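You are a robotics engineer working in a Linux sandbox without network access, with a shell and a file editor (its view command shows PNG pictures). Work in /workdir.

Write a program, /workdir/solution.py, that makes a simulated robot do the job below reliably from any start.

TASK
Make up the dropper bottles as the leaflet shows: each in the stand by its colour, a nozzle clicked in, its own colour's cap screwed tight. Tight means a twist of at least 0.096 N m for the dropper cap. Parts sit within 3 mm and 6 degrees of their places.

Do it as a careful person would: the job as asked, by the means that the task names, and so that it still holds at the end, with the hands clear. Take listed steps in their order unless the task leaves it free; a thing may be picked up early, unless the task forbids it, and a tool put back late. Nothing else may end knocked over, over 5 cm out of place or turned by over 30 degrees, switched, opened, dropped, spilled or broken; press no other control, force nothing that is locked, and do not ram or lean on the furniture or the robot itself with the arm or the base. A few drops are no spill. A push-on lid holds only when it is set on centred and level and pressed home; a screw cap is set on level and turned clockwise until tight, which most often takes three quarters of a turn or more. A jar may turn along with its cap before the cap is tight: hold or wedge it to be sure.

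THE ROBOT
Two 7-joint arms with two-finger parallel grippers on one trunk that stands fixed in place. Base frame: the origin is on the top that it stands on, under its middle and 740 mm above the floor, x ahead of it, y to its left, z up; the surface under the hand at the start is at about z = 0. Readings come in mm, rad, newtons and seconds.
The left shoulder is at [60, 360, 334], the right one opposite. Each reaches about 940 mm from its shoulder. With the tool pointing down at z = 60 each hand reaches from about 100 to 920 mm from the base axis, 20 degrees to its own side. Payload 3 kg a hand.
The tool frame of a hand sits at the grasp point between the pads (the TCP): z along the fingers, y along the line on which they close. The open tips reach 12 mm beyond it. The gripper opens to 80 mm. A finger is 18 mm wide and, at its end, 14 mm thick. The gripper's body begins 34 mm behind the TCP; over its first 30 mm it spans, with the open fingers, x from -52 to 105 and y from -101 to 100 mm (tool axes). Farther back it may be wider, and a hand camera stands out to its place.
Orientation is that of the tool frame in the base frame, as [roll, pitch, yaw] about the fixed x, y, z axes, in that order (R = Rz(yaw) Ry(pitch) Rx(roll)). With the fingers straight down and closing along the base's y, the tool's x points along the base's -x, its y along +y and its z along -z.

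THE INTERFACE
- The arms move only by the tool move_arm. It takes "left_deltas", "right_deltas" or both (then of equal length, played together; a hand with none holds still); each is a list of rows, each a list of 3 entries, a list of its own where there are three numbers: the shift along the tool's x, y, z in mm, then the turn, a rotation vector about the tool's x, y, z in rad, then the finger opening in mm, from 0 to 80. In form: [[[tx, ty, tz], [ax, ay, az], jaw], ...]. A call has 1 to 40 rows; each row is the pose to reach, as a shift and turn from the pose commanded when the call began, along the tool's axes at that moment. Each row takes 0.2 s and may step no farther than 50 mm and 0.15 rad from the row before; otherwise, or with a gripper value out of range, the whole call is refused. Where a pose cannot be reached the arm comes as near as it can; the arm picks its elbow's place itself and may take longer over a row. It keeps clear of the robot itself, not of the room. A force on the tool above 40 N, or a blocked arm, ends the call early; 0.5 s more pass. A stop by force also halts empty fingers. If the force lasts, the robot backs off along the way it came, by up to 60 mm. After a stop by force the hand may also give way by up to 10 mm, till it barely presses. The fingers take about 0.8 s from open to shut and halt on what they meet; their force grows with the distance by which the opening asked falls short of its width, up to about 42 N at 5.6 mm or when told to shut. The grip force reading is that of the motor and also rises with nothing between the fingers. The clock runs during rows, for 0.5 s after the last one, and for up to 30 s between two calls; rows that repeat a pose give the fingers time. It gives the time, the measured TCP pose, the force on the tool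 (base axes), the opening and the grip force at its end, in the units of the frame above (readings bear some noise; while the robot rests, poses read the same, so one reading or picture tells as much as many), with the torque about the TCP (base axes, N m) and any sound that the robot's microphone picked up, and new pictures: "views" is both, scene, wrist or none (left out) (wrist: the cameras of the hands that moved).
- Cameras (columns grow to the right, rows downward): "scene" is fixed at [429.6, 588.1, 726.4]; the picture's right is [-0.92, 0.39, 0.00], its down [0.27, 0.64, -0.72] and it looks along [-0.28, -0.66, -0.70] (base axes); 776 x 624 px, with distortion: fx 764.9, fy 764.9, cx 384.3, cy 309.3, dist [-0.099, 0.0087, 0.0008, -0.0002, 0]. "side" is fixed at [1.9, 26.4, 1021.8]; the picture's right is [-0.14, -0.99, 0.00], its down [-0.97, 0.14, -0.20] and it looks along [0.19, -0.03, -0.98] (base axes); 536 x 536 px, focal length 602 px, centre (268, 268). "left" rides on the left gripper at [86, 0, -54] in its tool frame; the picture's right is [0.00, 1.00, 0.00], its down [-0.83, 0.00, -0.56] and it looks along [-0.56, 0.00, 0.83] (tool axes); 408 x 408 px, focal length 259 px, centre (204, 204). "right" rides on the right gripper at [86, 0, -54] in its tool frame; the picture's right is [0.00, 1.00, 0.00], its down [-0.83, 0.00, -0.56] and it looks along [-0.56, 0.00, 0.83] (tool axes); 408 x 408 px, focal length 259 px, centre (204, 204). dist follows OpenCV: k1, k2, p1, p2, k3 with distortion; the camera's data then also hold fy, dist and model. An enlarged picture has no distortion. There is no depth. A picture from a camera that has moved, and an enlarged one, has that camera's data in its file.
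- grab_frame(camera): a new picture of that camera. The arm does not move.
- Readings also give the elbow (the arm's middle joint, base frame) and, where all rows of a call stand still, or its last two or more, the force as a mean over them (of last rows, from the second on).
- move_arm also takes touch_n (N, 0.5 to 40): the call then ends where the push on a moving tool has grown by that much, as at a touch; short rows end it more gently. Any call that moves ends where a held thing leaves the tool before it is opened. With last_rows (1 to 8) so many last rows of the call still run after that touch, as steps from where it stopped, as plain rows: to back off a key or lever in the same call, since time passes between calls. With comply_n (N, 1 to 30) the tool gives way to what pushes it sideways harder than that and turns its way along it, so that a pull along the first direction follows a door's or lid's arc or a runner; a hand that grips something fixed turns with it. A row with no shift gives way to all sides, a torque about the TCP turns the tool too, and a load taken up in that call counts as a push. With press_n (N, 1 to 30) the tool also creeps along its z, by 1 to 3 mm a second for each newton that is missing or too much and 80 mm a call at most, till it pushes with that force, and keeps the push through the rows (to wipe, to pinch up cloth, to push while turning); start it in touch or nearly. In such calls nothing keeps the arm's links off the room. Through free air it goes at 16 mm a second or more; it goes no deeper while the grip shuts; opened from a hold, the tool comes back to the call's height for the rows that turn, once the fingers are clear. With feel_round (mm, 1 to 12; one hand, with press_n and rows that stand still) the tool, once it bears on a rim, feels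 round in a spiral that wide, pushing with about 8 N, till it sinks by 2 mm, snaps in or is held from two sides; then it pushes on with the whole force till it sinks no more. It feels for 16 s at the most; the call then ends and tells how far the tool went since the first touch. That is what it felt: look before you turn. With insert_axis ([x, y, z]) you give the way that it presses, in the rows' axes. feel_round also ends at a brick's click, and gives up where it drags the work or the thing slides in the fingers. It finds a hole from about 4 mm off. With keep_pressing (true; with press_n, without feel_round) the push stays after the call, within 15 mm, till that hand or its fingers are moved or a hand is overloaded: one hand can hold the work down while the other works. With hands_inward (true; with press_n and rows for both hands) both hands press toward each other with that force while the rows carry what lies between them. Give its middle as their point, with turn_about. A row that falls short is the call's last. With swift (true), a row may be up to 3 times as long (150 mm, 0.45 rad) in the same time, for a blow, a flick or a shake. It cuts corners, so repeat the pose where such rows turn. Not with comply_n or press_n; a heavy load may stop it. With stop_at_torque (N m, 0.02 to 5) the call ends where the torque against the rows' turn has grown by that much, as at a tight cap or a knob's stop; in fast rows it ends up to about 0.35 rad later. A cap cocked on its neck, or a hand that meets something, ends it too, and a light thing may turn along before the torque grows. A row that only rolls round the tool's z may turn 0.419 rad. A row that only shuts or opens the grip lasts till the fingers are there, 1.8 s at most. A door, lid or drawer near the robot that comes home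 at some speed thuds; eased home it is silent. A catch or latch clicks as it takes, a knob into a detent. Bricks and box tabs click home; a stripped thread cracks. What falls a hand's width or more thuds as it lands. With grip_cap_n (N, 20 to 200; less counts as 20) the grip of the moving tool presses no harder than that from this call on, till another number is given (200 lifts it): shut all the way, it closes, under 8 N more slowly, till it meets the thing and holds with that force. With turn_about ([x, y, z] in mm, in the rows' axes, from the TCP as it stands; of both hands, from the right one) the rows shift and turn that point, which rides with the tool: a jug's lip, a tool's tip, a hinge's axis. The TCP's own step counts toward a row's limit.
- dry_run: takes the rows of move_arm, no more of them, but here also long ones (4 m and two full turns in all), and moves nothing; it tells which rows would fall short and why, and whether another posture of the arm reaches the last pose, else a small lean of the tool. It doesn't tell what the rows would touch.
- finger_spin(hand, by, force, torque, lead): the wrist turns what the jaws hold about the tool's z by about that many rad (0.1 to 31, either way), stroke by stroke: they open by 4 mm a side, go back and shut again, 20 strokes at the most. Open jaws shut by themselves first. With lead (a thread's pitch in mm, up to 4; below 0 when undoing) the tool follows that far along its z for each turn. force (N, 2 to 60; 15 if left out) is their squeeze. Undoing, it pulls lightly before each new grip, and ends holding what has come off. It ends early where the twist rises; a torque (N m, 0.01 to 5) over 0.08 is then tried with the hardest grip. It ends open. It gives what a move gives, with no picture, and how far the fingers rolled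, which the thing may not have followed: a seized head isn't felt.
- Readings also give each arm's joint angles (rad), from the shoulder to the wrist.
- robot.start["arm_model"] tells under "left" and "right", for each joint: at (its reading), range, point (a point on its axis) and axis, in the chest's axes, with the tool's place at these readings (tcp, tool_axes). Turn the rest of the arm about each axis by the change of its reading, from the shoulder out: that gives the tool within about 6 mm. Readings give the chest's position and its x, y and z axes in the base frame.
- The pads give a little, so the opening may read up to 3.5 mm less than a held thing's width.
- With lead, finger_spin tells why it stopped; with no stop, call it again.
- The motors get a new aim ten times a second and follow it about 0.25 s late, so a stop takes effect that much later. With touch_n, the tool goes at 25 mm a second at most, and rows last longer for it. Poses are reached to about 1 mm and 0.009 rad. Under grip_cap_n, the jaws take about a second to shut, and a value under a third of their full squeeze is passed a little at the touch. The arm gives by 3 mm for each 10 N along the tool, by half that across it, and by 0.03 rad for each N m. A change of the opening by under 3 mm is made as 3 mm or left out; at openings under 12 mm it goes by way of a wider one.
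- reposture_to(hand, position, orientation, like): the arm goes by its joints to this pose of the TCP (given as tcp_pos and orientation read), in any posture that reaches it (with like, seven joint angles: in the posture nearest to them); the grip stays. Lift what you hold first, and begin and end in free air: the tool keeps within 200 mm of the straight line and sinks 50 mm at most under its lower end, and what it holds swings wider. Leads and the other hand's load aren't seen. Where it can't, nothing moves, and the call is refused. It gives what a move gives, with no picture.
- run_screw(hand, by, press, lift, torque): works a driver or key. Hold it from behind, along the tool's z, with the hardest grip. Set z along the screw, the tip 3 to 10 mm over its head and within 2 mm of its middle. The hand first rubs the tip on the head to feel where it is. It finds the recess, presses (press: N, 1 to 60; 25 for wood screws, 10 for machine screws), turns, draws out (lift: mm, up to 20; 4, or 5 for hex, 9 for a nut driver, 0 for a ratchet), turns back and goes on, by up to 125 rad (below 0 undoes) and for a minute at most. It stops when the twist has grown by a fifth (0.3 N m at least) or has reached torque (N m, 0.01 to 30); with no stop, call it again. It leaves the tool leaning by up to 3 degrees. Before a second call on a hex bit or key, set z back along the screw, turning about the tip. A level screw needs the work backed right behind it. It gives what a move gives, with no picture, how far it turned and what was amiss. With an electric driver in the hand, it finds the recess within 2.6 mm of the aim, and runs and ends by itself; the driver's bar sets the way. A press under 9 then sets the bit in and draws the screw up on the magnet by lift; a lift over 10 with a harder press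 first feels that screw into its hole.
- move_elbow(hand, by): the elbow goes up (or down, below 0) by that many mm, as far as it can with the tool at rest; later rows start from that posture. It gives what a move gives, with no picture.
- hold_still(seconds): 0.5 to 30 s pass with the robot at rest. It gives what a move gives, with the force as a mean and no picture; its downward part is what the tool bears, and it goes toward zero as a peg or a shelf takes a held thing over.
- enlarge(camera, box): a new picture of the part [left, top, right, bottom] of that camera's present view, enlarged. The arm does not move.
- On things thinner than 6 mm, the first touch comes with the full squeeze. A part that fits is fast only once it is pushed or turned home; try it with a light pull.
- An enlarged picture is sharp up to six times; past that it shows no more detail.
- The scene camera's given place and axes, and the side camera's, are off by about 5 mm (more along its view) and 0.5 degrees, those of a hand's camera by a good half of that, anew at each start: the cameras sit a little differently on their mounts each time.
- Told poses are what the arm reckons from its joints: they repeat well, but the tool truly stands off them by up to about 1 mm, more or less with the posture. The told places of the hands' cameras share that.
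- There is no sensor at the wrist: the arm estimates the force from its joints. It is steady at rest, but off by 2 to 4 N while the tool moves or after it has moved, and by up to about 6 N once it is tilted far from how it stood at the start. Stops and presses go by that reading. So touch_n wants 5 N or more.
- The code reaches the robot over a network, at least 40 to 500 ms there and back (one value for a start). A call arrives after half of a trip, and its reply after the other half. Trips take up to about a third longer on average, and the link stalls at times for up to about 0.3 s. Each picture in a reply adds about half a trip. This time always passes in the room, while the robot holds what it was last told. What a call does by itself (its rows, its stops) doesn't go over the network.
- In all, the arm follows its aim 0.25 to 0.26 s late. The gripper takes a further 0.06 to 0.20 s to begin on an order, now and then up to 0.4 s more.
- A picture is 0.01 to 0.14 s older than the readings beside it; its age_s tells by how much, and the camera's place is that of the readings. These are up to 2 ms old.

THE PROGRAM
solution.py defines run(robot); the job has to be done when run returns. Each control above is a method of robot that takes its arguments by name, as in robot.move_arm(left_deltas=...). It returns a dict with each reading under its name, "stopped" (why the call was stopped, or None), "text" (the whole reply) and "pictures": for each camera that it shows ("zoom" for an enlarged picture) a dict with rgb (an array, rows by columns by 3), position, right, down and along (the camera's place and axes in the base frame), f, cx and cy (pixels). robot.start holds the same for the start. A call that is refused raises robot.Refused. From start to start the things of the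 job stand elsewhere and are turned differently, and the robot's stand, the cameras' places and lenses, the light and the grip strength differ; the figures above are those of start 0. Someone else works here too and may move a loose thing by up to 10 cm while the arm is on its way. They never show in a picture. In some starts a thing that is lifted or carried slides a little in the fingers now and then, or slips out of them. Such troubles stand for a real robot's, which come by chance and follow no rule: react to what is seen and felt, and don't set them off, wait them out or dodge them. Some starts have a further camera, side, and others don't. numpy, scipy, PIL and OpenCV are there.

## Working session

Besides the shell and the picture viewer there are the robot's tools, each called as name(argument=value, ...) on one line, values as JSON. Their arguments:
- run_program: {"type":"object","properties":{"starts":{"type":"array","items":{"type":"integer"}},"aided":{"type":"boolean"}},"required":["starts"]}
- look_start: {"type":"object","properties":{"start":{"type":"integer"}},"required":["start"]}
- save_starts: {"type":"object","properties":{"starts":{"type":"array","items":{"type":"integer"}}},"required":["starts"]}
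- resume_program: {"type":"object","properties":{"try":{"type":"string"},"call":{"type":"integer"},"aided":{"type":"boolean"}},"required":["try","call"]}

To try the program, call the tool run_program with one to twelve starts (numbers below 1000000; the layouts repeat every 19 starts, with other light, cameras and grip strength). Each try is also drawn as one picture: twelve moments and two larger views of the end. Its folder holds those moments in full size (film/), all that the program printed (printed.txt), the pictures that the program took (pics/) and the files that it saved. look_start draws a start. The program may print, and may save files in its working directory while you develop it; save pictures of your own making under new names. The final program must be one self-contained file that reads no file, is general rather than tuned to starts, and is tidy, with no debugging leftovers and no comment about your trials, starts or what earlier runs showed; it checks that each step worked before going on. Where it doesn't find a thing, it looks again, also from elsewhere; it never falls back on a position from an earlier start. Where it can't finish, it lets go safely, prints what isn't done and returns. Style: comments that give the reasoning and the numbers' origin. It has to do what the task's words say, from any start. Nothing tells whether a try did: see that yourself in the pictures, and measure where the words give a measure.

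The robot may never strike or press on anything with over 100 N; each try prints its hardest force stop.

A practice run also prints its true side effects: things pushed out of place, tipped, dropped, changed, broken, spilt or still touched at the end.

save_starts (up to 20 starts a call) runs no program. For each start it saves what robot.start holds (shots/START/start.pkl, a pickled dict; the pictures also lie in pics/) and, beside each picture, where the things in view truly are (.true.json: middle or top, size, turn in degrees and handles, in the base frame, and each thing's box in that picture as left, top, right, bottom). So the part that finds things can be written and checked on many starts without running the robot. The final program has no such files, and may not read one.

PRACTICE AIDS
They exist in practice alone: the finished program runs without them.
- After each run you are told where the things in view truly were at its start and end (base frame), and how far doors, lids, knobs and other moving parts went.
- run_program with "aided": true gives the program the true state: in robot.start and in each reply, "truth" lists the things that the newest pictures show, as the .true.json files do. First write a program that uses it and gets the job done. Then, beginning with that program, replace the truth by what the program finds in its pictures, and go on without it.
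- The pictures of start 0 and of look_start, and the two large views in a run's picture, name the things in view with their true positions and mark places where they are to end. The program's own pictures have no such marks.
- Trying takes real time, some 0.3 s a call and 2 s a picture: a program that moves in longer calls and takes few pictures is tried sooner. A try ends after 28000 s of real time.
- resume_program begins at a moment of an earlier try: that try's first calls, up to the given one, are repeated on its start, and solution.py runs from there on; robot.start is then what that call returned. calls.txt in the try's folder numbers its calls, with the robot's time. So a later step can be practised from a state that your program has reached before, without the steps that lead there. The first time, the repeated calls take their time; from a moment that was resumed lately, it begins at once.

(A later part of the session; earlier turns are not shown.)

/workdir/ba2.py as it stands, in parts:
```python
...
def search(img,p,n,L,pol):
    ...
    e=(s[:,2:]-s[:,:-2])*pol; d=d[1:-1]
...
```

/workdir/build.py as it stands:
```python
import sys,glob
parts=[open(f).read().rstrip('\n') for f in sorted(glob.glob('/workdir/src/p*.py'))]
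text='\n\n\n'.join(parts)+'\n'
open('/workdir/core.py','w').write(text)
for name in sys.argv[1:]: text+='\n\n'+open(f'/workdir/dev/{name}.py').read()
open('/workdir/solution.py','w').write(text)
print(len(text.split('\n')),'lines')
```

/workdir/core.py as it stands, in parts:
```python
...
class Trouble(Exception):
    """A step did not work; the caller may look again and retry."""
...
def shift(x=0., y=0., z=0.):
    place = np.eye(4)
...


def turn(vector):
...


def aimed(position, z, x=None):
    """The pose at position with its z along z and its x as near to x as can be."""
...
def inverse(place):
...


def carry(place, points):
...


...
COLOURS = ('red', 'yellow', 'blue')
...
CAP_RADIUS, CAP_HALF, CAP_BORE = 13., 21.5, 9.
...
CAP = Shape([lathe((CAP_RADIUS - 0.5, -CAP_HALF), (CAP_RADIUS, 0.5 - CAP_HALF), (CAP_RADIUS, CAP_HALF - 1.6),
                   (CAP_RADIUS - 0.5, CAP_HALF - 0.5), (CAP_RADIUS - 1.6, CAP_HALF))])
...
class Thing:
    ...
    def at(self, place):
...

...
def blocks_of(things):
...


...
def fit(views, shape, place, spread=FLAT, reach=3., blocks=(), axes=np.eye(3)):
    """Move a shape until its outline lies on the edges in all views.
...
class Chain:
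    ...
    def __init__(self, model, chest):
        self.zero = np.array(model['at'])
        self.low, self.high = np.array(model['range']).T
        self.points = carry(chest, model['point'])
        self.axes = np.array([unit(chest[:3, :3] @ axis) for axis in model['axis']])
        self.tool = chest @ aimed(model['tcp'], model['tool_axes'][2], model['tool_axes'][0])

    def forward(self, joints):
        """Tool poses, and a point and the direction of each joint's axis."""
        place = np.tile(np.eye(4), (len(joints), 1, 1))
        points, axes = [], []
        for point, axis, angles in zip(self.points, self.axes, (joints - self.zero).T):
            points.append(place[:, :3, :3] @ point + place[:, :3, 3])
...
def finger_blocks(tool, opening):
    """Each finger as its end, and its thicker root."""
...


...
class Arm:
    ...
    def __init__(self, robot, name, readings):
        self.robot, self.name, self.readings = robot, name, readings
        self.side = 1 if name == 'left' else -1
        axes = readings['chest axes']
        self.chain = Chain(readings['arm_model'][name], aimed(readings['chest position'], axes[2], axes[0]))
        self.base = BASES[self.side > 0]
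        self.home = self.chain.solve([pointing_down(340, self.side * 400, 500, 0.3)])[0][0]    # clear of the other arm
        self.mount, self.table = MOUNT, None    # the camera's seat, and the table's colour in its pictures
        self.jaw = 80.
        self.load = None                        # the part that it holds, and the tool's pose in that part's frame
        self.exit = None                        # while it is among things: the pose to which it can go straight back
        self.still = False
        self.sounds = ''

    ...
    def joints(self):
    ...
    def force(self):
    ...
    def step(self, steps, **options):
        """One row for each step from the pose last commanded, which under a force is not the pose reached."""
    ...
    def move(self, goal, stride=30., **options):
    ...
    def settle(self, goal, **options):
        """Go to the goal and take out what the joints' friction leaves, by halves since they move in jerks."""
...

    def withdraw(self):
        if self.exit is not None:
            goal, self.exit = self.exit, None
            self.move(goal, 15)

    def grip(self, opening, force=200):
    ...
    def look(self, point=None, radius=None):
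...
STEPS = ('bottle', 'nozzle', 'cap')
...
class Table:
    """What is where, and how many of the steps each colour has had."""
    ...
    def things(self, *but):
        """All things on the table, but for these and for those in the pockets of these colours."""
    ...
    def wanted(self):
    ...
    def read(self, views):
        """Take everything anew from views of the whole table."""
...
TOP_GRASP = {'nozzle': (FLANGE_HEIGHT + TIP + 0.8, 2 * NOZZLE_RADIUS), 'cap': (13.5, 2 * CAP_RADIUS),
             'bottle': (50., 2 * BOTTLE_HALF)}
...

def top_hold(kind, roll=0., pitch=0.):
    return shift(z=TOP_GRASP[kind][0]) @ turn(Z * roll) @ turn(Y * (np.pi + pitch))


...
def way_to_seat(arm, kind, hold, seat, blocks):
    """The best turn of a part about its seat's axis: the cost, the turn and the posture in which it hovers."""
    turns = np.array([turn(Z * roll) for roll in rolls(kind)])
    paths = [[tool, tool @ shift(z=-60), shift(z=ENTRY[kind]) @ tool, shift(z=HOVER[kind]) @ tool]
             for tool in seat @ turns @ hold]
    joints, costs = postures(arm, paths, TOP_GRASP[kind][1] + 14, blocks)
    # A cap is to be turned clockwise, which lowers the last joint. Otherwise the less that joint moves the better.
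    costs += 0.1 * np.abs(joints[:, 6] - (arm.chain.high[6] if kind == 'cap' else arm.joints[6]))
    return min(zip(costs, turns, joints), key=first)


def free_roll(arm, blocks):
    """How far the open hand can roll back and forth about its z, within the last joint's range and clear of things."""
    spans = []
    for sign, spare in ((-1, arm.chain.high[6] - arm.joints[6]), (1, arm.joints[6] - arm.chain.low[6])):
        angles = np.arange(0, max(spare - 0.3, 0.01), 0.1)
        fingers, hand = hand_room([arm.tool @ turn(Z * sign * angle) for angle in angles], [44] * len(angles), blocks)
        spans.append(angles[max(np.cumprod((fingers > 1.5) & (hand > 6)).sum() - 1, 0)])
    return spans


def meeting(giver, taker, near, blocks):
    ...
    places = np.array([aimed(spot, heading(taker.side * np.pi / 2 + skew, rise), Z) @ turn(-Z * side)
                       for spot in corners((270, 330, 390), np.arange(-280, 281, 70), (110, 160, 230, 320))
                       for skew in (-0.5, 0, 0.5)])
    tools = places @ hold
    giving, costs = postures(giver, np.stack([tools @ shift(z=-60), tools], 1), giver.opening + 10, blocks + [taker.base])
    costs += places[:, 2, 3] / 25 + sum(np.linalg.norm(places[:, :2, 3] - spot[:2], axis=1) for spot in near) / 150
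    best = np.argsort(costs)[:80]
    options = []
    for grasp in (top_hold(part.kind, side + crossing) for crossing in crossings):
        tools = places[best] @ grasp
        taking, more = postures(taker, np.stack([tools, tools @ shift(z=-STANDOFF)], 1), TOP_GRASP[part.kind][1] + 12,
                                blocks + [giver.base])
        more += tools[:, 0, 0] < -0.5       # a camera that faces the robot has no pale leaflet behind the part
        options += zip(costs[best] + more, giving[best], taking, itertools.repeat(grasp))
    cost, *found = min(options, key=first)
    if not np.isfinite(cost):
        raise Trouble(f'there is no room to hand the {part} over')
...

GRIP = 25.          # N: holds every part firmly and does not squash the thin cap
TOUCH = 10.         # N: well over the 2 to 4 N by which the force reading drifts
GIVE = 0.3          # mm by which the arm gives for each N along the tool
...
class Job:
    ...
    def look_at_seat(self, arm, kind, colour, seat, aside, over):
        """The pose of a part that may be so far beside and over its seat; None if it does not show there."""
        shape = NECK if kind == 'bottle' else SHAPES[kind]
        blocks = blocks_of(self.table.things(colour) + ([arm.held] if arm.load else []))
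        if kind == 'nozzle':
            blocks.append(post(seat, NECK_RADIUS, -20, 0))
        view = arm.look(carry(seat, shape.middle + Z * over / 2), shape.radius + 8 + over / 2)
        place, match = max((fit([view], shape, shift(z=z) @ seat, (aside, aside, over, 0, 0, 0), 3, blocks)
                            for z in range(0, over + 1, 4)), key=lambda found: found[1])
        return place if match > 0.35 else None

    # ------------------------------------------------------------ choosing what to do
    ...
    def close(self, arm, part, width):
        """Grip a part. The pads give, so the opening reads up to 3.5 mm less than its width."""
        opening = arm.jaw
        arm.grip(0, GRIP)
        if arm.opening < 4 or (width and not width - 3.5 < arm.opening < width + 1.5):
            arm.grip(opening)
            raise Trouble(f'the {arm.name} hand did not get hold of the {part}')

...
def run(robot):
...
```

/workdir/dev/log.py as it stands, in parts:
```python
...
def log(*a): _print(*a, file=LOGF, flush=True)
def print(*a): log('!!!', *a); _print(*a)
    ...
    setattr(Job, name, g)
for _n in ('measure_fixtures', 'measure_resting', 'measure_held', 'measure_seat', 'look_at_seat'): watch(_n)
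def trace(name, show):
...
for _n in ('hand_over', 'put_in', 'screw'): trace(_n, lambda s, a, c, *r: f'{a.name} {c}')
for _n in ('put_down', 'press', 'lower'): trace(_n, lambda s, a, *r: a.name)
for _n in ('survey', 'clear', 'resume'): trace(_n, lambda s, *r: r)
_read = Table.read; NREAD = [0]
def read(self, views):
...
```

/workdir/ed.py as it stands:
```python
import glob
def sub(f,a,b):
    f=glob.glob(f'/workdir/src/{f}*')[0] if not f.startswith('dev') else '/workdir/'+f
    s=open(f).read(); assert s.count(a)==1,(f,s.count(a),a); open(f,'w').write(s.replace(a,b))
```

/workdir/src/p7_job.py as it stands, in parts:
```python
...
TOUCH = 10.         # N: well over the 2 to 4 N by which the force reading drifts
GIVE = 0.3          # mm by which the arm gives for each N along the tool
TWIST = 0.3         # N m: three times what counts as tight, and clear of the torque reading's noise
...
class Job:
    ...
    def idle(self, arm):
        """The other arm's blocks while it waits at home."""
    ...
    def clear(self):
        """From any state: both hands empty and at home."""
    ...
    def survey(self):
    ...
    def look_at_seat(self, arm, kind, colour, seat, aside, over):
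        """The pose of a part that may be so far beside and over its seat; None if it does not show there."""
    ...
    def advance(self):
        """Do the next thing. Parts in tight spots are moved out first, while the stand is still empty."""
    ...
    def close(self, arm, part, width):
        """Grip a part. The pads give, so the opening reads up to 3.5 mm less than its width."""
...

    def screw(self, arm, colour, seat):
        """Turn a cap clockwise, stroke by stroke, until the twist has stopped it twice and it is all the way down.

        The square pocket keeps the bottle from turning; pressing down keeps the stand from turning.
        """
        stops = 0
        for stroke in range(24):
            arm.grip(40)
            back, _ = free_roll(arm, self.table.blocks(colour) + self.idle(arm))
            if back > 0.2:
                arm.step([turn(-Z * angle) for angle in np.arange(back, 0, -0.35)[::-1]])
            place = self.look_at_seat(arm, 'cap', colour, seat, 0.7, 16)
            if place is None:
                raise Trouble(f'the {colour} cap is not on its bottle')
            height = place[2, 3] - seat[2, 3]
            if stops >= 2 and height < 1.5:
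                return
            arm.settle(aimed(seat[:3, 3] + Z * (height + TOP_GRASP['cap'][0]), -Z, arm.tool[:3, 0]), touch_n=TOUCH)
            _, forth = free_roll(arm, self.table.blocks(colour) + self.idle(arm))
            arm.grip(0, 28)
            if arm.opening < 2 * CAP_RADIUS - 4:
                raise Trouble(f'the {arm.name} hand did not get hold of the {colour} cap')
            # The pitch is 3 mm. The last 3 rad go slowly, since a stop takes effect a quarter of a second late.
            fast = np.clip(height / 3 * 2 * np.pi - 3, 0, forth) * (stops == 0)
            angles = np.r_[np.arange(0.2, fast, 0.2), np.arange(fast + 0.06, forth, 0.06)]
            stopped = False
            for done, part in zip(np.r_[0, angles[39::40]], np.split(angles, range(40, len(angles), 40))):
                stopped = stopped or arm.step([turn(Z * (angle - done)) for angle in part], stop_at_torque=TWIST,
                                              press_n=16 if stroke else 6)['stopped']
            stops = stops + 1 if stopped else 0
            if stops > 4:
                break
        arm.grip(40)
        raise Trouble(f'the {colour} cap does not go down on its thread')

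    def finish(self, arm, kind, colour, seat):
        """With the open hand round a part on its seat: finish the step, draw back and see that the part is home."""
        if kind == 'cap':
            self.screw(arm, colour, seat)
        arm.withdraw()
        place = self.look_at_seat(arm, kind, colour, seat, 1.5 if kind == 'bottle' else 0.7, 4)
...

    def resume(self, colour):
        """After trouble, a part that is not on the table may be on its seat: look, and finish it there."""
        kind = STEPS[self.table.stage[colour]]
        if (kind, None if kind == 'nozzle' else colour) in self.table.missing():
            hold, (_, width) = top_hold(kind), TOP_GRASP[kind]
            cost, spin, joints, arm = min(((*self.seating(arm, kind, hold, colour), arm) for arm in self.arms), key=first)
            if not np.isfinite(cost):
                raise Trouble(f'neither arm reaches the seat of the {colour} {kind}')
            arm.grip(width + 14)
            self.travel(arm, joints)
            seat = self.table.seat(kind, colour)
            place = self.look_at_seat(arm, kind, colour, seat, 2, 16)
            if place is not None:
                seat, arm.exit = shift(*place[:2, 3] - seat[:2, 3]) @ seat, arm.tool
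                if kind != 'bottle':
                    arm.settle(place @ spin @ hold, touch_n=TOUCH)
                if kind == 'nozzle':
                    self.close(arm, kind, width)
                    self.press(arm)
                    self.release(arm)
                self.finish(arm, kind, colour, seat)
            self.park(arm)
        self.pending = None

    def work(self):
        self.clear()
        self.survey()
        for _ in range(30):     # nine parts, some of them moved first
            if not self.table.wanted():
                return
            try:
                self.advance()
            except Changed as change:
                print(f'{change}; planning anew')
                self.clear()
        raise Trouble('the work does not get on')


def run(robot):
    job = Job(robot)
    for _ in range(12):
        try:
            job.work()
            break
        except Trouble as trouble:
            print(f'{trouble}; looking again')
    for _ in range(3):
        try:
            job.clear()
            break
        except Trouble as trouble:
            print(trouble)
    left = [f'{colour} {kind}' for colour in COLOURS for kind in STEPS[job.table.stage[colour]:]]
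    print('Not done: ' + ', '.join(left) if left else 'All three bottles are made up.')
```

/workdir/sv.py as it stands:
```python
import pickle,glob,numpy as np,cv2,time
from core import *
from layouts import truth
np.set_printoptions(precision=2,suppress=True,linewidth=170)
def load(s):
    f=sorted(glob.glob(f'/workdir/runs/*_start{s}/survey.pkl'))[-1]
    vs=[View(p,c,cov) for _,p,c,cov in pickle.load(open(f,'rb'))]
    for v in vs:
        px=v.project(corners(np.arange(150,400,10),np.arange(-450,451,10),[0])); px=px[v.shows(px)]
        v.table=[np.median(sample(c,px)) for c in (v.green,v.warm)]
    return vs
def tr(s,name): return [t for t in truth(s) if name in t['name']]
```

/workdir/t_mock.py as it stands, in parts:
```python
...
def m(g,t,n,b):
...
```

```bash
cd /workdir && cat > /tmp/e.py <<'E'
from ed import sub
import re
# --- last joint's sense
sub('p4', """        self.tool = chest @ aimed(model['tcp'], model['tool_axes'][2], model['tool_axes'][0])
""", """        self.tool = chest @ aimed(model['tcp'], model['tool_axes'][2], model['tool_axes'][0])
        self.sense = np.sign(self.axes[6] @ self.tool[:3, 2])       # the two arms' last joints turn opposite ways

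    def roll_left(self, joints):
        \"\"\"How far the last joint lets the tool roll back, and on (clockwise, seen along the fingers).\"\"\"
        return (joints[..., 6] - self.low[6], self.high[6] - joints[..., 6])[::int(self.sense)]
""")
sub('p6', """    # A cap is to be turned clockwise, which lowers the last joint. Otherwise the less that joint moves the better.
    costs += 0.1 * np.abs(joints[:, 6] - (arm.chain.high[6] if kind == 'cap' else arm.joints[6]))
""", """    # A cap is to be turned a long way clockwise. Otherwise the less the last joint moves the better.
    costs += 0.1 * (arm.chain.roll_left(joints)[0] if kind == 'cap' else np.abs(joints[:, 6] - arm.joints[6]))
""")
sub('p6', """    for sign, spare in ((-1, arm.chain.high[6] - arm.joints[6]), (1, arm.joints[6] - arm.chain.low[6])):
""", """    for sign, spare in zip((-1, 1), arm.chain.roll_left(arm.joints)):
""")
s = open('src/p7_job.py').read()
a, b = s.index('    def screw(self'), s.index('    def resume(self')
s = s[:a] + '''    def screw(self, arm, colour, seat):
        """Screw a cap on, stroke by stroke. Gives its pose once it is tight, all the way down and clear of the pads."""
        tight, peels, aside, idle_turn, last = False, 0, off_flats(self.last_width), 0., np.inf
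        for _ in range(24):
            arm.grip(CAP_CLEAR)
            place, side = self.look_at_cap(arm, colour, seat)
            if side:
                peels, tight = peels + 1, False
                self.peel(arm, side, peels)
                continue
            height = place[2, 3] - seat[2, 3]
            if tight and height < 1.2:
                return place
            if height < last - 0.8:
                idle_turn, last = 0., height
            elif idle_turn > 4 * np.pi:
                break
            blocks = self.table.blocks(colour) + self.idle(arm)
            back = aside + FACET * np.floor((free_roll(arm, blocks)[0] - aside) / FACET)
            across = (arm.tool @ turn(-Z * back))[:3, 0]
            count = int(abs(back) / 0.35) + 1
            arm.step([turn(-Z * back * (k + 1) / count) for k in range(count)])
            arm.settle(aimed(place[:3, 3] + Z * TOP_GRASP['cap'][0], -Z, across), touch_n=TOUCH)
            self.close(arm, 'cap', 2 * CAP_RADIUS)
            aside, span = off_flats(arm.opening), free_roll(arm, blocks)[1]
            tight = self.twist(arm, span, height / THREAD_PITCH * 2 * np.pi - 1)
            idle_turn += span
        arm.grip(CAP_CLEAR)
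        raise Trouble(f'the {colour} cap does not go down on its thread')

    def twist(self, arm, span, free):
        """Turn the cap by span at most, slowly after the free angle. True if the twist stops it twice at one angle.

        The square pocket keeps the bottle from turning; pressing down keeps the stand from turning.
        A stop takes effect a quarter of a second late, and a single one may be a jerk of the joints.
        """
        start, stop, done, firm = arm.joints[6], None, 0., False
        for _ in range(16):
            stride, end = (0.2, min(free, span)) if done < min(free, span) - 0.2 else (0.03, span)
            count = min(int((end - done) / stride), 37)
            if count < 1:
                break
            if stride < 0.2 and not firm and done > free - 0.2:
                arm.grip(0, FIRM_GRIP)
                firm = True
            rolls = np.r_[0, 0, 0, np.arange(1, count + 1) * stride]
            stopped = arm.step([turn(Z * roll) for roll in rolls], stop_at_torque=TWIST, press_n=16 if firm else 8)['stopped']
            before, done = done, arm.chain.sense * (arm.joints[6] - start)
            if stopped and 'torque grew' in stopped:
                if stop is not None and done - stop < 0.12:
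                    return True
                stop = done
            elif stopped or done - before < rolls[-1] / 2:
                break
        arm.step([shift(z=-GIVE * max(arm.force[2], 0))])
        return False

    def peel(self, arm, side, attempt):
        """Free a pad from a cap that has jammed in its groove: press the bottle into its pocket and shear sideways.

        The bottle tips by 7 mm before it bears on the pocket; the rest of the way builds up 15 to 25 N.
        """
        tool, gap = arm.tool, arm.opening / 2 - CAP_RADIUS
        down = tool @ shift(0, -side * gap, 8)
        past = down @ shift(side * (17 if attempt < 3 else 21) * (1 if attempt % 2 else -1))
        for goal in (down, past, past @ shift(0, side * gap, -8), tool):
            arm.move(goal @ inverse(tool) @ tool, 3)

    def finish(self, arm, kind, colour, seat):
        """With the open hand round a part on its seat: finish the step, draw back and see that the part is home."""
        if kind == 'cap':
            seat = shift(*self.screw(arm, colour, seat)[:2, 3] - seat[:2, 3]) @ seat
        arm.withdraw()
        place = self.look_at_seat(arm, kind, colour, seat, 1.5 if kind == 'bottle' else 0.7, 4)
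        # One view tells the height to 1.7 mm; a nozzle that has not clicked in stands over 3 mm high.
        if place is None or abs(place[2, 3] - seat[2, 3]) > 2.6:
            raise Trouble(f'the {colour} {kind} is not home')
        self.table.stage[colour] += 1
        self.pending = None

''' + s[b:]
open('src/p7_job.py', 'w').write(s)
E
python /tmp/e.py
```

```text
(no output)
```

```bash
cd /workdir && cat > /tmp/e.py <<'E'
from ed import sub
s = open('src/p7_job.py').read()
a, b = s.index('    def screw(self'), s.index('    def twist(self')
s = s[:a] + '''    def screw(self, arm, colour, seat):
        """Screw a cap on, stroke by stroke. Gives its pose once it is tight, all the way down and clear of the pads."""
        blocks = self.table.blocks(colour) + self.idle(arm)
        tight, peels, turned, lowest = False, 0, 0., np.inf
        aside = off_flats(arm.gripped) or ASKEW
        for _ in range(30):
            arm.grip(CAP_CLEAR)
            place = self.look_at_cap(arm, colour)
            if place is None:
                if peels == 6:
                    raise Trouble(f'the {colour} cap does not stand free between the fingers')
                tight, peels = False, peels + 1
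                self.peel(arm, peels, blocks)
                continue
            height = place[2, 3] - seat[2, 3]
            if tight and height < 1.2:
                return place
            if height < lowest - 0.8:
                turned, lowest = 0., height
            elif turned > 4 * np.pi:    # a thread takes within one turn
                break
            back = aside + FACET * np.floor((free_roll(arm, blocks)[0] - aside) / FACET)
            across = (arm.tool @ turn(-Z * back))[:3, 0]
            arm.roll(-back)
            arm.settle(aimed(place[:3, 3] + Z * TOP_GRASP['cap'][0], -Z, across), touch_n=TOUCH)
            self.close(arm, 'cap', 2 * CAP_RADIUS)
            aside, span = off_flats(arm.gripped), free_roll(arm, blocks)[1]
            # The height is good to half a mm, which is 1 rad of the thread.
            tight, turned = self.twist(arm, span, 2 * np.pi * height / THREAD_PITCH - 1), turned + span
        arm.grip(CAP_CLEAR)
        raise Trouble(f'the {colour} cap does not go down on its thread')

''' + s[b:]
a, b = s.index('    def peel(self'), s.index('    def finish(self')
s = s[:a] + '''    def peel(self, arm, attempt, blocks):
        """Free a pad in which a rib of the cap has jammed: press the bottle into its pocket and shear sideways.

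        The bottle tips by 7 mm before it bears on the pocket; the rest of the way builds up 15 to 25 N.
        A quarter turn of the open fingers then sets it upright again.
        """
        tool, slide = arm.tool, (17 if attempt < 3 else 21) * (-1) ** attempt
        way = np.vstack([np.linspace(start, end, count + 1)[1:] for start, end, count in (
            ((0, 0, 0), (0, 0, 8), 3), ((0, 0, 8), (slide, 0, 8), 10), ((slide, 0, 8), (0, 0, 0), 5))])
        if arm.step([shift(*point) for point in way])['stopped']:
            arm.move(tool, 4)
        back = min(free_roll(arm, blocks)[0], np.pi / 2)
        arm.roll(-back)
        arm.roll(back)

''' + s[b:]
open('src/p7_job.py', 'w').write(s)
sub('p7', """        return place if match > 0.35 else None
""", """        return place if match > 0.42 else None

    def look_at_cap(self, arm, colour):
        \"\"\"The pose of the cap between the open fingers; None unless it stands upright and clear of both pads.\"\"\"
        upright, gap = arm.tool @ inverse(top_hold('cap')), arm.opening / 2 - CAP_RADIUS
        view = arm.look(upright[:3, 3], CAP.radius + 14)
        blocks = blocks_of(self.table.things(colour)) + finger_blocks(arm.tool, arm.opening)
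        best = 0, None
        for z, y in itertools.product((0, -4, 4), (0, -gap, gap)):      # it may hang on a pad and tip the bottle
            start = upright @ shift(0, y, z) @ turn(-X * y / 100)
            place, match = fit([view], CAP, start, (3, 3, 3, 0.02, 0.02, 0), 3, blocks)
            best = max(best, (match, place), key=first)
            if best[0] > 0.7 and y == gap:
                break
        match, place = best
        x, y, _ = carry(inverse(arm.tool) @ place, (0, 0, TOP_GRASP['cap'][0]))
        return place if match > 0.5 and abs(y) < gap - 1.8 and abs(x) < 5 else None
""")
sub('p7', """        arm.grip(0, GRIP)
        if arm.opening < 4""", """        arm.grip(0, GRIP)
        arm.gripped = arm.opening
        if arm.opening < 4""")
sub('p7', """GRIP = 25.          # N: holds every part firmly and does not squash the thin cap
""", """GRIP = 20.          # N: the least that can be asked; it holds every part, and does not squash the thin cap
FIRM_GRIP = 32.     # N: lets the pads give a cap well over the twist at which they stop
THREAD_PITCH = 3.
CAP_CLEAR = 36.     # an opening that leaves 5 mm on each side of a cap
""")
sub('p4', """        self.jaw = 80.
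""", """        self.jaw = self.gripped = 80.           # the opening asked, and the one read at the last grasp
""")
sub('p4', """    def withdraw(self):
""", """    def roll(self, angle):
        \"\"\"Roll about the tool's z, for which a row may turn 0.419 rad.\"\"\"
        count = int(abs(angle) / 0.35) + 1
        if self.step([turn(Z * angle * (k + 1) / count) for k in range(count)])['stopped']:
            raise Trouble(f'the {self.name} hand was stopped as it rolled')

    def withdraw(self):
""")
sub('p6', """def top_hold(kind, roll=0., pitch=0.):
""", """# To the pads a cap feels twelve-sided, and it lies on one of its flats. A grip across its corners reads up to 0.9 mm
# less and can jam a corner in a pad's groove, as can a grip dead square on the flats; a little askew is safe.
FACET, ASKEW = np.pi / 6, 0.05


def off_flats(opening):
    \"\"\"By how much a grip that reads this opening misses a cap's flats: from 7 to 15 degrees, or 0 if it is on them.\"\"\"
    short = 2 * CAP_RADIUS - opening
    return 0. if short < 0.1 else min(0.08 + 0.22 * short, FACET / 2)


def top_hold(kind, roll=0., pitch=0.):
""")
E
python /tmp/e.py; grep -n "GRIP\b" src/*.py; python - <<'E'
import sys; sys.path.insert(0,'/workdir')
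import subprocess; subprocess.run(['python','build.py'],cwd='/workdir')
from core import *
h=top_hold('cap'); tool=aimed((300,0,104),-Z,X); up=tool@inverse(h); print(up.round(2))
st=up@shift(0,5,0)@turn(-X*5/100); print(carry(st,(0,0,-87)), carry(inverse(tool)@st,(0,0,13.5)))
E
```

```text
src/p7_job.py:3:GRIP = 20.          # N: the least that can be asked; it holds every part, and does not squash the thin cap
src/p7_job.py:4:FIRM_GRIP = 32.     # N: lets the pads give a cap well over the twist at which they stop
src/p7_job.py:247:        arm.grip(0, GRIP)
src/p7_job.py:419:                arm.grip(0, FIRM_GRIP)
1908 lines
[[ -1.    0.   -0.  300. ]
 [  0.   -1.    0.    0. ]
 [ -0.    0.    1.   90.5]
 [  0.    0.    0.    1. ]]
[300.          -0.65181227   3.60872735] [-1.65120702e-15  5.67471879e+00  1.68714847e-02]
```

```bash
cd /workdir && cat > /tmp/e.py <<'E'
from ed import sub
sub('p6', """(0,)
    places""", """(0,)
    askew = ASKEW * (part.kind == 'cap')
    places""")
sub('p6', "top_hold(part.kind, side + crossing)", "top_hold(part.kind, side + crossing + askew)")
s = open('src/p7_job.py').read()
a = s.index('    def work(self')
s = s[:a] + '''    def work(self):
        self.clear()
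        self.survey()
        changes = 0
        for _ in range(24):     # nine parts, some of them moved first
            if not self.table.wanted():
                return
            try:
                self.advance()
            except Changed as change:
                changes += 1
                if changes > 4:
                    raise
                print(f'{change}; planning anew')
                self.clear()
        raise Trouble('the work does not get on')


def run(robot):
    job = Job(robot)
    attempts = Counter()        # by the number of parts that are left
    while job.table.wanted() and attempts[len(job.table.wanted())] < 5:
        attempts[len(job.table.wanted())] += 1
        try:
            job.work()
        except Trouble as trouble:
            print(f'{trouble}; looking again')
    for _ in range(3):
        try:
            job.clear()
            break
        except Trouble as trouble:
            print(trouble)
    left = [f'{colour} {kind}' for colour in COLOURS for kind in STEPS[job.table.stage[colour]:]]
    print('Not done: ' + ', '.join(left) if left else 'All three bottles are made up.')
'''
open('src/p7_job.py', 'w').write(s)
s = open('dev/log.py').read()
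s = s.replace("'measure_seat', 'look_at_seat')", "'measure_seat', 'look_at_seat', 'look_at_cap')")
s = s.replace("for _n in ('put_down', 'press', 'lower')", "for _n in ('put_down', 'press', 'lower', 'peel')")
s = s.replace("_read = Table.read", '''_close = Job.close
def close(self, arm, part, width):
    try: _close(self, arm, part, width)
    finally:
        ph = ''
        if str(part) == 'cap' and 'truth' in arm.readings:
            T = arm.robot.grab_frame(camera=arm.name)['truth']; c = [t for t in T if 'cap' in t['name'] and np.linalg.norm(t['centre'] - arm.tool[:3, 3]) < 25]
            if c: ph = f"phase={(np.degrees(np.arctan2(arm.tool[1, 0], arm.tool[0, 0])) - c[0]['yaw'] + 15) % 30 - 15:.1f} off={carry(inverse(arm.tool), c[0]['centre']).round(1)}"
        log(f'   close {arm.name} {part} w={arm.gripped}', ph)
Job.close = close
_twist = Job.twist
def twist(self, arm, span, free):
    q = arm.joints[6]; r = _twist(self, arm, span, free); log(f'   twist span={span:.1f} free={free:.1f} turned={abs(arm.joints[6] - q):.2f} w={arm.opening} -> {r}'); return r
Job.twist = twist
_read = Table.read''')
open('dev/log.py', 'w').write(s)
E
python /tmp/e.py; python build.py log; cat > brief.py <<'E'
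import sys,re,glob
for d in sorted(sum((glob.glob(f'/workdir/runs/{a}*') for a in sys.argv[2:]),[])):
    try: L=open(d+'/log.txt').read().split('\n')
    except OSError: continue
    mode=sys.argv[1]; print('==',d.split('/')[-1]); out=''
    for l in L:
        if l.startswith('      '):
            if 'thud' in l or 'leant' in l or 'crack' in l: out+=' {'+' '.join(re.findall(r'thud|crack|leant[^\']*',l))+'}'
            continue
        if l.startswith('TAKE'): m=re.search(r't=(\d+) real=\d+ (.*?) at.*leans=(\w+) (\w+) (\w+) open=(\d+) cost=(\S+)',l); out+=f"\n{m[1]} {m[2]} {m[4][0]} {m[5]}{' L' if m[3]=='True' else ''} c{m[7]}"
        elif l.startswith('!!!'): out+='\n  '+l[:130]
        elif l.startswith('SURVEY'): out+='\n  SURVEY'
        elif l.startswith('   table'): out+=' missing'+l.split('missing')[1]
        elif l.startswith('   close') and ('cap' in l or mode=='v'): out+=' w'+l.split('w=')[1].strip().replace('phase=','p').split(' off')[0]
        elif l.startswith('   twist'): m=re.search(r'turned=(\S+) w=(\S+) -> (\w+)',l); out+=f" T{m[1]}{'!' if m[3]=='True' else ''}"
        elif l.startswith('   look_at_cap'): out+=' z'+re.search(r'at=\[.*?([-\d.]+)\s*\]',l).group(1)[:4]+'m'+re.search(r'match=0?([\d.]+)',l).group(1)
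        elif l.startswith(('PEEL','PUT_DOWN','RESUME')): out+=' '+l.split()[0]
        elif l.startswith(('END','Traceback')) or 'Error' in l: out+='\n'+l[:150]
        elif 'match=' in l and float(re.search(r'match=([\d.]+)',l).group(1))<.55: out+=' ('+' '.join(l.split()[:4]).replace('measure_','').replace('match=','')+')'
    print(out.strip('\n'))
E
timeout 500 python t_mock.py q 1 2>&1 | tail -5
```

```text
2011 lines
    ~~~~~~~~~~~^^^^^^^^^^^^^^^^^^^^^^^^^
  File "/workdir/core.py", line 1846, in finish
    seat = shift(*self.screw(arm, colour, seat)[:2, 3] - seat[:2, 3]) @ seat
                  ~~~~~~~~~~~~~~~~~~~~~~~~~~~~~^^^^^^^
TypeError: 'NoneType' object is not subscriptable
```

```bash
cd /workdir && grep -n "screw" t_mock.py; sed -i 's/Job.screw *= *lambda \([^:]*\): *None/Job.screw = lambda s, a, c, seat: seat/' t_mock.py; grep -n "screw" t_mock.py | cut -c1-200
```

```text
25:def screw(s,a,c,seat): LOG.append(f'roll{sum(free_roll(a,s.table.blocks(c)+s.idle(a))):.1f}')
26:Job.screw=screw
25:def screw(s,a,c,seat): LOG.append(f'roll{sum(free_roll(a,s.table.blocks(c)+s.idle(a))):.1f}')
26:Job.screw=screw
```

run_program(starts=[1,6,2,9], aided=true)

```text
start 1: the program ran to its end; ended at 1831 s after 1726 calls; force stops 0; side effects: none; picture: runs/032_start1/film.png
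truly, at the start (base frame, mm): bottle stand middle [350.0, 29.0, 13.0], turned 48.0 degrees; paint bottle middle [245.0, 188.0, 39.0], turned -118.0 degrees; paint bottle middle [421.0, 212.0, 39.0], turned 36.0 degrees; paint bottle middle [121.0, 53.0, 39.0], turned 84.0 degrees; dropper nozzle middle [203.0, -149.0, 6.0], turned -25.0 degrees; dropper cap middle [411.0, -350.0, 13.0], turned -57.0 degrees; dropper nozzle middle [296.0, -118.0, 6.0], turned -177.0 degrees; dropper cap middle [141.0, -183.0, 13.0], turned 129.0 degrees; dropper nozzle middle [413.0, -217.0, 6.0], turned 133.0 degrees; dropper cap middle [222.0, -266.0, 13.0], turned -81.0 degrees; dropper leaflet middle [587.0, -85.0, 133.0], turned -85.0 degrees; box lid middle [595.0, 460.0, 147.0], turned -90.0 degrees; paint pot middle [630.0, -470.0, 44.0], turned -93.0 degrees; nozzle holder middle [330.0, -175.0, 8.0], turned -90.0 degrees; paint pot middle [580.0, -560.0, 44.0], turned -66.0 degrees; storage box middle [595.0, 460.0, 76.0], turned -90.0 degrees
truly, at the end (base frame, mm): bottle stand middle [351.0, 30.0, 13.0], turned 48.0 degrees; paint bottle middle [300.0, -11.0, 43.0], turned -44.0 degrees; paint bottle middle [343.0, 36.0, 43.0], turned 47.0 degrees; paint bottle middle [387.0, 84.0, 43.0], turned 138.0 degrees; dropper nozzle middle [300.0, -11.0, 92.0], turned 167.0 degrees; dropper cap middle [300.0, -11.0, 90.0], turned -148.0 degrees; dropper nozzle middle [343.0, 36.0, 92.0], turned 154.0 degrees; dropper cap middle [343.0, 36.0, 90.0], turned 29.0 degrees; dropper nozzle middle [387.0, 84.0, 92.0], turned -56.0 degrees; dropper cap middle [264.0, -320.0, 13.0], turned 10.0 degrees; box lid middle [595.0, 460.0, 147.0], turned -90.0 degrees
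 arm refuses: it found no way there; nothing moved; planning anew
the red cap does not stand free between the fingers; looking again
the red cap does not stand free between the fingers; looking again
the right arm fell short by 6 mm and 0.13 rad; looking again
the left arm refuses: it found no way there; nothing moved; planning anew
the left arm refuses: it found no way there; nothing moved; planning anew
the left arm refuses: it found no way there; nothing moved; planning anew
the left arm refuses: it found no way there; nothing moved; planning anew
the left arm refuses: it found no way there; nothing moved; looking again
the left arm refuses: it found no way there; nothing moved; planning anew
the left arm refuses: it found no way there; nothing moved; planning anew
the left arm refuses: it found no way there; nothing moved; planning anew
the left arm refuses: it found no way there; nothing moved; planning anew
the left arm refuses: it found no way there; nothing moved; looking again
the left arm refuses: it found no way there; nothing moved; planning anew
the left arm refuses: it found no way there; nothing moved; planning anew
the left arm refuses: it found no way there; nothing moved; planning anew
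the left arm refuses: it found no way there; nothing moved; planning anew
the left arm refuses: it found no way there; nothing moved; looking again
the left arm refuses: it found no way there; nothing moved; planning anew
the left arm refuses: it found no way there; nothing moved; planning anew
the left arm refuses: it found no way there; nothing moved; planning anew
the left arm refuses: it found no way there; nothing moved; planning anew
the left arm refuses: it found no way there; nothing moved; looking again
the left arm refuses: it found no way there; nothing moved; planning anew
the left arm refuses: it found no way there; nothing moved; planning anew
the left arm refuses: it found no way there; nothing moved; planning anew
the left arm refuses: it found no way there; nothing moved; planning anew
the left arm refuses: it found no way there; nothing moved; looking again
the left arm refuses: it found no way there; nothing moved; planning anew
the left arm refuses: it found no way there; nothing moved; planning anew
the left arm refuses: it found no way there; nothing moved; planning anew
the left arm refuses: it found no way there; nothing moved; planning anew
the left arm refuses: it found no way there; nothing moved; looking again
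Not done: blue cap

start 6: the program ran to its end; ended at 1504 s after 981 calls; force stops 0; side effects: none; picture: runs/032_start6/film.png
truly, at the start (base frame, mm): bottle stand middle [257.0, 11.0, 13.0], turned -154.0 degrees; paint bottle middle [90.0, 156.0, 39.0], turned -97.0 degrees; paint bottle middle [446.0, 189.0, 39.0], turned -82.0 degrees; paint bottle middle [287.0, 207.0, 39.0], turned 149.0 degrees; dropper nozzle middle [417.0, 10.0, 6.0], turned 158.0 degrees; dropper cap middle [488.0, -328.0, 13.0], turned 4.0 degrees; dropper nozzle middle [456.0, -127.0, 6.0], turned -50.0 degrees; dropper cap middle [206.0, -234.0, 13.0], turned 48.0 degrees; dropper nozzle middle [476.0, -268.0, 6.0], turned -62.0 degrees; dropper cap middle [378.0, -305.0, 13.0], turned -96.0 degrees; dropper leaflet middle [609.0, 6.0, 133.0], turned -88.0 degrees; paint pot middle [630.0, -470.0, 44.0], turned -93.0 degrees; box lid middle [595.0, 460.0, 147.0], turned -90.0 degrees; storage box middle [595.0, 460.0, 76.0], turned -90.0 degrees; paint pot middle [580.0, -560.0, 44.0], turned -66.0 degrees; nozzle holder middle [330.0, -175.0, 8.0], turned -90.0 degrees
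truly, at the end (base frame, mm): bottle stand middle [259.0, 11.0, 13.0], turned -155.0 degrees; paint bottle middle [321.0, 30.0, 43.0], turned -156.0 degrees; paint bottle middle [264.0, 2.0, 43.0], turned -66.0 degrees; paint bottle middle [206.0, -25.0, 43.0], turned -157.0 degrees; dropper nozzle middle [264.0, 2.0, 92.0], turned 143.0 degrees; dropper cap middle [321.0, 30.0, 90.0], turned -140.0 degrees; dropper nozzle middle [321.0, 30.0, 92.0], turned -171.0 degrees; dropper cap middle [264.0, 2.0, 90.0], turned 53.0 degrees; dropper nozzle middle [206.0, -25.0, 92.0], turned 155.0 degrees; dropper cap middle [206.0, -25.0, 90.0], turned 68.0 degrees; box lid middle [595.0, 460.0, 147.0], turned -90.0 degrees
All three bottles are made up.

start 2: the program ran to its end; ended at 1734 s after 1426 calls; force stops 0; side effects: none; picture: runs/032_start2/film.png
truly, at the start (base frame, mm): bottle stand middle [368.0, 42.0, 13.0], turned -118.0 degrees; paint bottle middle [329.0, 236.0, 39.0], turned -64.0 degrees; paint bottle middle [436.0, 192.0, 39.0], turned 87.0 degrees; paint bottle middle [234.0, 31.0, 39.0], turned 86.0 degrees; dropper nozzle middle [148.0, -57.0, 6.0], turned -152.0 degrees; dropper cap middle [386.0, -292.0, 13.0], turned 40.0 degrees; dropper nozzle middle [343.0, -211.0, 6.0], turned -112.0 degrees; dropper cap middle [274.0, -299.0, 13.0], turned 141.0 degrees; dropper nozzle middle [431.0, -164.0, 6.0], turned -180.0 degrees; dropper cap middle [215.0, -213.0, 13.0], turned -67.0 degrees; dropper leaflet middle [599.0, 19.0, 133.0], turned -86.0 degrees; box lid middle [595.0, 460.0, 147.0], turned -90.0 degrees; paint pot middle [630.0, -470.0, 44.0], turned -93.0 degrees; storage box middle [595.0,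 460.0, 76.0], turned -90.0 degrees; paint pot middle [580.0, -560.0, 44.0], turned -66.0 degrees; nozzle holder middle [330.0, -175.0, 8.0], turned -90.0 degrees
truly, at the end (base frame, mm): bottle stand middle [368.0, 43.0, 13.0], turned -118.0 degrees; paint bottle middle [407.0, 95.0, 43.0], turned -119.0 degrees; paint bottle middle [378.0, 38.0, 43.0], turned 62.0 degrees; paint bottle middle [347.0, -18.0, 43.0], turned -118.0 degrees; dropper nozzle middle [378.0, 38.0, 92.0], turned 166.0 degrees; dropper cap middle [407.0, 95.0, 90.0], turned 46.0 degrees; dropper nozzle middle [347.0, -18.0, 92.0], turned -162.0 degrees; dropper cap middle [274.0, -299.0, 13.0], turned 141.0 degrees; dropper nozzle middle [407.0, 95.0, 92.0], turned 150.0 degrees; dropper cap middle [347.0, -18.0, 90.0], turned 47.0 degrees; box lid middle [595.0, 460.0, 147.0], turned -90.0 degrees
the left arm refuses: it found no way there; nothing moved; planning anew
the left arm refuses: it found no way there; nothing moved; planning anew
the left arm refuses: it found no way there; nothing moved; planning anew
the left arm refuses: it found no way there; nothing moved; planning anew
the left arm refuses: it found no way there; nothing moved; looking again
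the left arm refuses: it found no way there; nothing moved; planning anew
the left arm refuses: it found no way there; nothing moved; planning anew
the left arm refuses: it found no way there; nothing moved; planning anew
the left arm refuses: it found no way there; nothing moved; planning anew
the left arm refuses: it found no way there; nothing moved; looking again
the left arm refuses: it found no way there; nothing moved; planning anew
the left arm refuses: it found no way there; nothing moved; planning anew
the left arm refuses: it found no way there; nothing moved; planning anew
the left arm refuses: it found no way there; nothing moved; planning anew
the left arm refuses: it found no way there; nothing moved; looking again
the left arm refuses: it found no way there; nothing moved; planning anew
the left arm refuses: it found no way there; nothing moved; planning anew
the left arm refuses: it found no way there; nothing moved; planning anew
the left arm refuses: it found no way there; nothing moved; planning anew
the left arm refuses: it found no way there; nothing moved; looking again
the left arm refuses: it found no way there; nothing moved; planning anew
the left arm refuses: it found no way there; nothing moved; planning anew
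the left arm refuses: it found no way there; nothing moved; planning anew
the left arm refuses: it found no way there; nothing moved; planning anew
the left arm refuses: it found no way there; nothing moved; looking again
the left arm refuses: it found no way there; nothing moved; planning anew
the left arm refuses: it found no way there; nothing moved; planning anew
the left arm refuses: it found no way there; nothing moved; planning anew
the left arm refuses: it found no way there; nothing moved; planning anew
the left arm refuses: it found no way there; nothing moved; looking again
Not done: yellow cap

start 9: the program ran to its end; ended at 1608 s after 1504 calls; force stops 0; side effects: none; picture: runs/032_start9/film.png
truly, at the start (base frame, mm): bottle stand middle [325.0, 23.0, 13.0], turned -88.0 degrees; paint bottle middle [216.0, 211.0, 39.0], turned 15.0 degrees; paint bottle middle [436.0, 146.0, 39.0], turned -48.0 degrees; paint bottle middle [202.0, 101.0, 39.0], turned 1.0 degrees; dropper nozzle middle [188.0, -147.0, 6.0], turned -147.0 degrees; dropper cap middle [442.0, -261.0, 13.0], turned 107.0 degrees; dropper nozzle middle [344.0, -138.0, 6.0], turned 80.0 degrees; dropper cap middle [226.0, -269.0, 13.0], turned 174.0 degrees; dropper nozzle middle [423.0, -107.0, 6.0], turned -78.0 degrees; dropper cap middle [449.0, -333.0, 13.0], turned 112.0 degrees; box lid middle [595.0, 460.0, 147.0], turned -90.0 degrees; paint pot middle [630.0, -470.0, 44.0], turned -93.0 degrees; storage box middle [595.0, 460.0, 76.0], turned -90.0 degrees; dropper leaflet middle [589.0, 44.0, 133.0], turned -89.0 degrees; paint pot middle [580.0, -560.0, 44.0], turned -66.0 degrees; nozzle holder middle [340.0, -180.0, 8.0], turned -90.0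 degrees
truly, at the end (base frame, mm): bottle stand middle [326.0, 24.0, 13.0], turned -88.0 degrees; paint bottle middle [333.0, 89.0, 43.0], turned 1.0 degrees; paint bottle middle [336.0, 24.0, 43.0], turned 2.0 degrees; paint bottle middle [338.0, -39.0, 43.0], turned 1.0 degrees; dropper nozzle middle [333.0, 89.0, 92.0], turned -178.0 degrees; dropper cap middle [333.0, 89.0, 90.0], turned 61.0 degrees; dropper nozzle middle [337.0, -38.0, 93.0], turned -129.0 degrees; dropper cap middle [258.0, -321.0, 13.0], turned -141.0 degrees; dropper nozzle middle [336.0, 24.0, 92.0], turned 155.0 degrees; dropper cap middle [338.0, -39.0, 90.0], turned 162.0 degrees; box lid middle [595.0, 460.0, 147.0], turned -90.0 degrees
the left arm refuses: it found no way there; nothing moved; planning anew
the left arm refuses: it found no way there; nothing moved; planning anew
the left arm refuses: it found no way there; nothing moved; planning anew
the left arm refuses: it found no way there; nothing moved; planning anew
the left arm refuses: it found no way there; nothing moved; looking again
the left arm refuses: it found no way there; nothing moved; planning anew
the left arm refuses: it found no way there; nothing moved; planning anew
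the left arm refuses: it found no way there; nothing moved; planning anew
the left arm refuses: it found no way there; nothing moved; planning anew
the left arm refuses: it found no way there; nothing moved; looking again
the left arm refuses: it found no way there; nothing moved; planning anew
the left arm refuses: it found no way there; nothing moved; planning anew
the left arm refuses: it found no way there; nothing moved; planning anew
the left arm refuses: it found no way there; nothing moved; planning anew
the left arm refuses: it found no way there; nothing moved; looking again
the left arm refuses: it found no way there; nothing moved; planning anew
the left arm refuses: it found no way there; nothing moved; planning anew
the left arm refuses: it found no way there; nothing moved; planning anew
the left arm refuses: it found no way there; nothing moved; planning anew
the left arm refuses: it found no way there; nothing moved; looking again
the left arm refuses: it found no way there; nothing moved; planning anew
the left arm refuses: it found no way there; nothing moved; planning anew
the left arm refuses: it found no way there; nothing moved; planning anew
the left arm refuses: it found no way there; nothing moved; planning anew
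the left arm refuses: it found no way there; nothing moved; looking again
the left arm refuses: it found no way there; nothing moved; planning anew
the left arm refuses: it found no way there; nothing moved; planning anew
the left arm refuses: it found no way there; nothing moved; planning anew
the left arm refuses: it found no way there; nothing moved; planning anew
the left arm refuses: it found no way there; nothing moved; looking again
Not done: yellow cap
```

```bash
cd /workdir; python brief.py q 032 | grep -v "refuses" | uniq | awk '!s[substr($0,6)]++ || /^==/' | cut -c1-420 | head -90
```

```text
== 032_start1
  SURVEY missing []
39 nozzle l move c1.8 PUT_DOWN
82 blue cap l move c3.8 w43.0 PUT_DOWN
118 red bottle r fit c0.3
169 yellow bottle r fit c0.3
218 blue bottle r fit c2.3
283 nozzle l give c0.7
393 nozzle r give c2.8
498 nozzle r give c3.1
613 blue cap l give c1.4
625 red cap r give c2.3 w25.3 w26.0 z98.2m.84 PEEL z99.0m.72 PEEL z99.0m.72 PEEL z99.0m.67 PEEL z98.9m.72 PEEL z98.9m.70 PEEL z99.m.77
  !!! the red cap does not stand free between the fingers; looking again
  SURVEY missing [('cap', 'red')] RESUME z99.1m.74 w25.1 p-14.9 T4.70 z95.8m.93 PEEL z96.1m.92 PEEL z96.3m.93 PEEL z96.4m.89 PEEL z96.5m.96 PEEL z96.3m.91 PEEL z96.3m.89
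  !!! the right arm fell short by 6 mm and 0.13 rad; looking again
  SURVEY missing [('cap', 'red')] RESUME z95.7m.94 w26.0 p4.3 T4.69 z93.8m.95 w26.0 p4.0 T4.68 z91.4m.96 w25.8 p3.8 T1.64! z90.9m.91 PEEL z90.3m.96 w25.8 p8.8 T0.09! z90.3m.89
1034 yellow cap l give c2.4 w25.3 w26.0 z100.m.60 w25.3 p-6.2 T4.90 z95.4m.99 w25.5 p6.0 T4.57 z93.9m.99 PEEL z93.8m.97 PEEL z93.9m.96 PEEL z93.9m.97 PEEL z93.2m.97 w25.3 p-12.6 T4.58 z90.6m.94 w26.0 p0.4 T0.91! z90.2m.96
1278 blue cap l give c4.4
1297 blue cap l give c7.4
1310 blue cap l give c10.4
1325 blue cap l give c13.4
1340 blue cap l give c16.4
1376 blue cap l give c19.4
1393 blue cap l give c22.4
1407 blue cap l give c25.4
1422 blue cap l give c28.4
1436 blue cap l give c31.4
1472 blue cap l give c34.4
1488 blue cap l give c37.4
1502 blue cap l give c40.4
1516 blue cap l give c43.4
1530 blue cap l give c46.4
1566 blue cap l give c49.4
1583 blue cap l give c52.4
1598 blue cap l give c55.4
1612 blue cap l give c58.4
1626 blue cap l give c61.4
1661 blue cap l give c64.4
1677 blue cap l give c67.4
1692 blue cap l give c70.4
1707 blue cap l give c73.4
1721 blue cap l give c76.4
1757 blue cap l give c79.4
1774 blue cap l give c82.4
1789 blue cap l give c85.4
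1803 blue cap l give c88.4
1816 blue cap l give c91.4
  !!! Not done: blue cap
END 1466.9556667804718
== 032_start2
56 nozzle l move c3.3 PUT_DOWN
107 nozzle l move c2.9 PUT_DOWN
210 blue bottle r fit c0.3
276 yellow bottle r fit c4.2
340 nozzle r give c1.0
468 nozzle r give c2.4
734 yellow cap l give c0.3
746 red cap l give c0.3 w25.2 w26.1 z97.5m.87 w25.8 p5.1 T4.79 z95.2m.82 w25.5 p12.8 T4.39 z92.9m.96 w25.8 p-6.2 T4.38 z90.5m.94 w26.1 p0.3 T0.99! z90.2m.94
956 blue cap l give c1.3 w25.2 w26.1 z97.7m.94 w25.8 p6.2 T4.87 z96.1m.93 PEEL z95.5m.79 w25.2 p14.5 T4.69 z93.4m.94 w26.1 p-0.6 T4.78 z90.7m.96 w26.1 p-0.5 T0.91! z90.8m.95 PEEL z90.1m.92 w26.1 p-3.1 T0.08! z89.9m.97
1201 yellow cap l give c3.3
1217 yellow cap l give c6.3
1230 yellow cap l give c9.3
1241 yellow cap l give c12.3
1288 yellow cap l give c15.3
1304 yellow cap l give c18.3
1317 yellow cap l give c21.3
1329 yellow cap l give c24.3
1341 yellow cap l give c27.3
1388 yellow cap l give c30.3
1402 yellow cap l give c33.3
1413 yellow cap l give c36.3
1423 yellow cap l give c39.3
1436 yellow cap l give c42.3
1481 yellow cap l give c45.3
1496 yellow cap l give c48.3
1508 yellow cap l give c51.3
1520 yellow cap l give c54.3
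1530 yellow cap l give c57.3
1576 yellow cap l give c60.3
1592 yellow cap l give c63.3
1603 yellow cap l give c66.3
1616 yellow cap l give c69.3
1628 yellow cap l give c72.3
1675 yellow cap l give c75.3
1690 yellow cap l give c78.3
1701 yellow cap l give c81.3
1712 yellow cap l give c84.3
1724 yellow cap l give c87.3
  !!! Not done: yellow cap
END 1355.5797114372253
```

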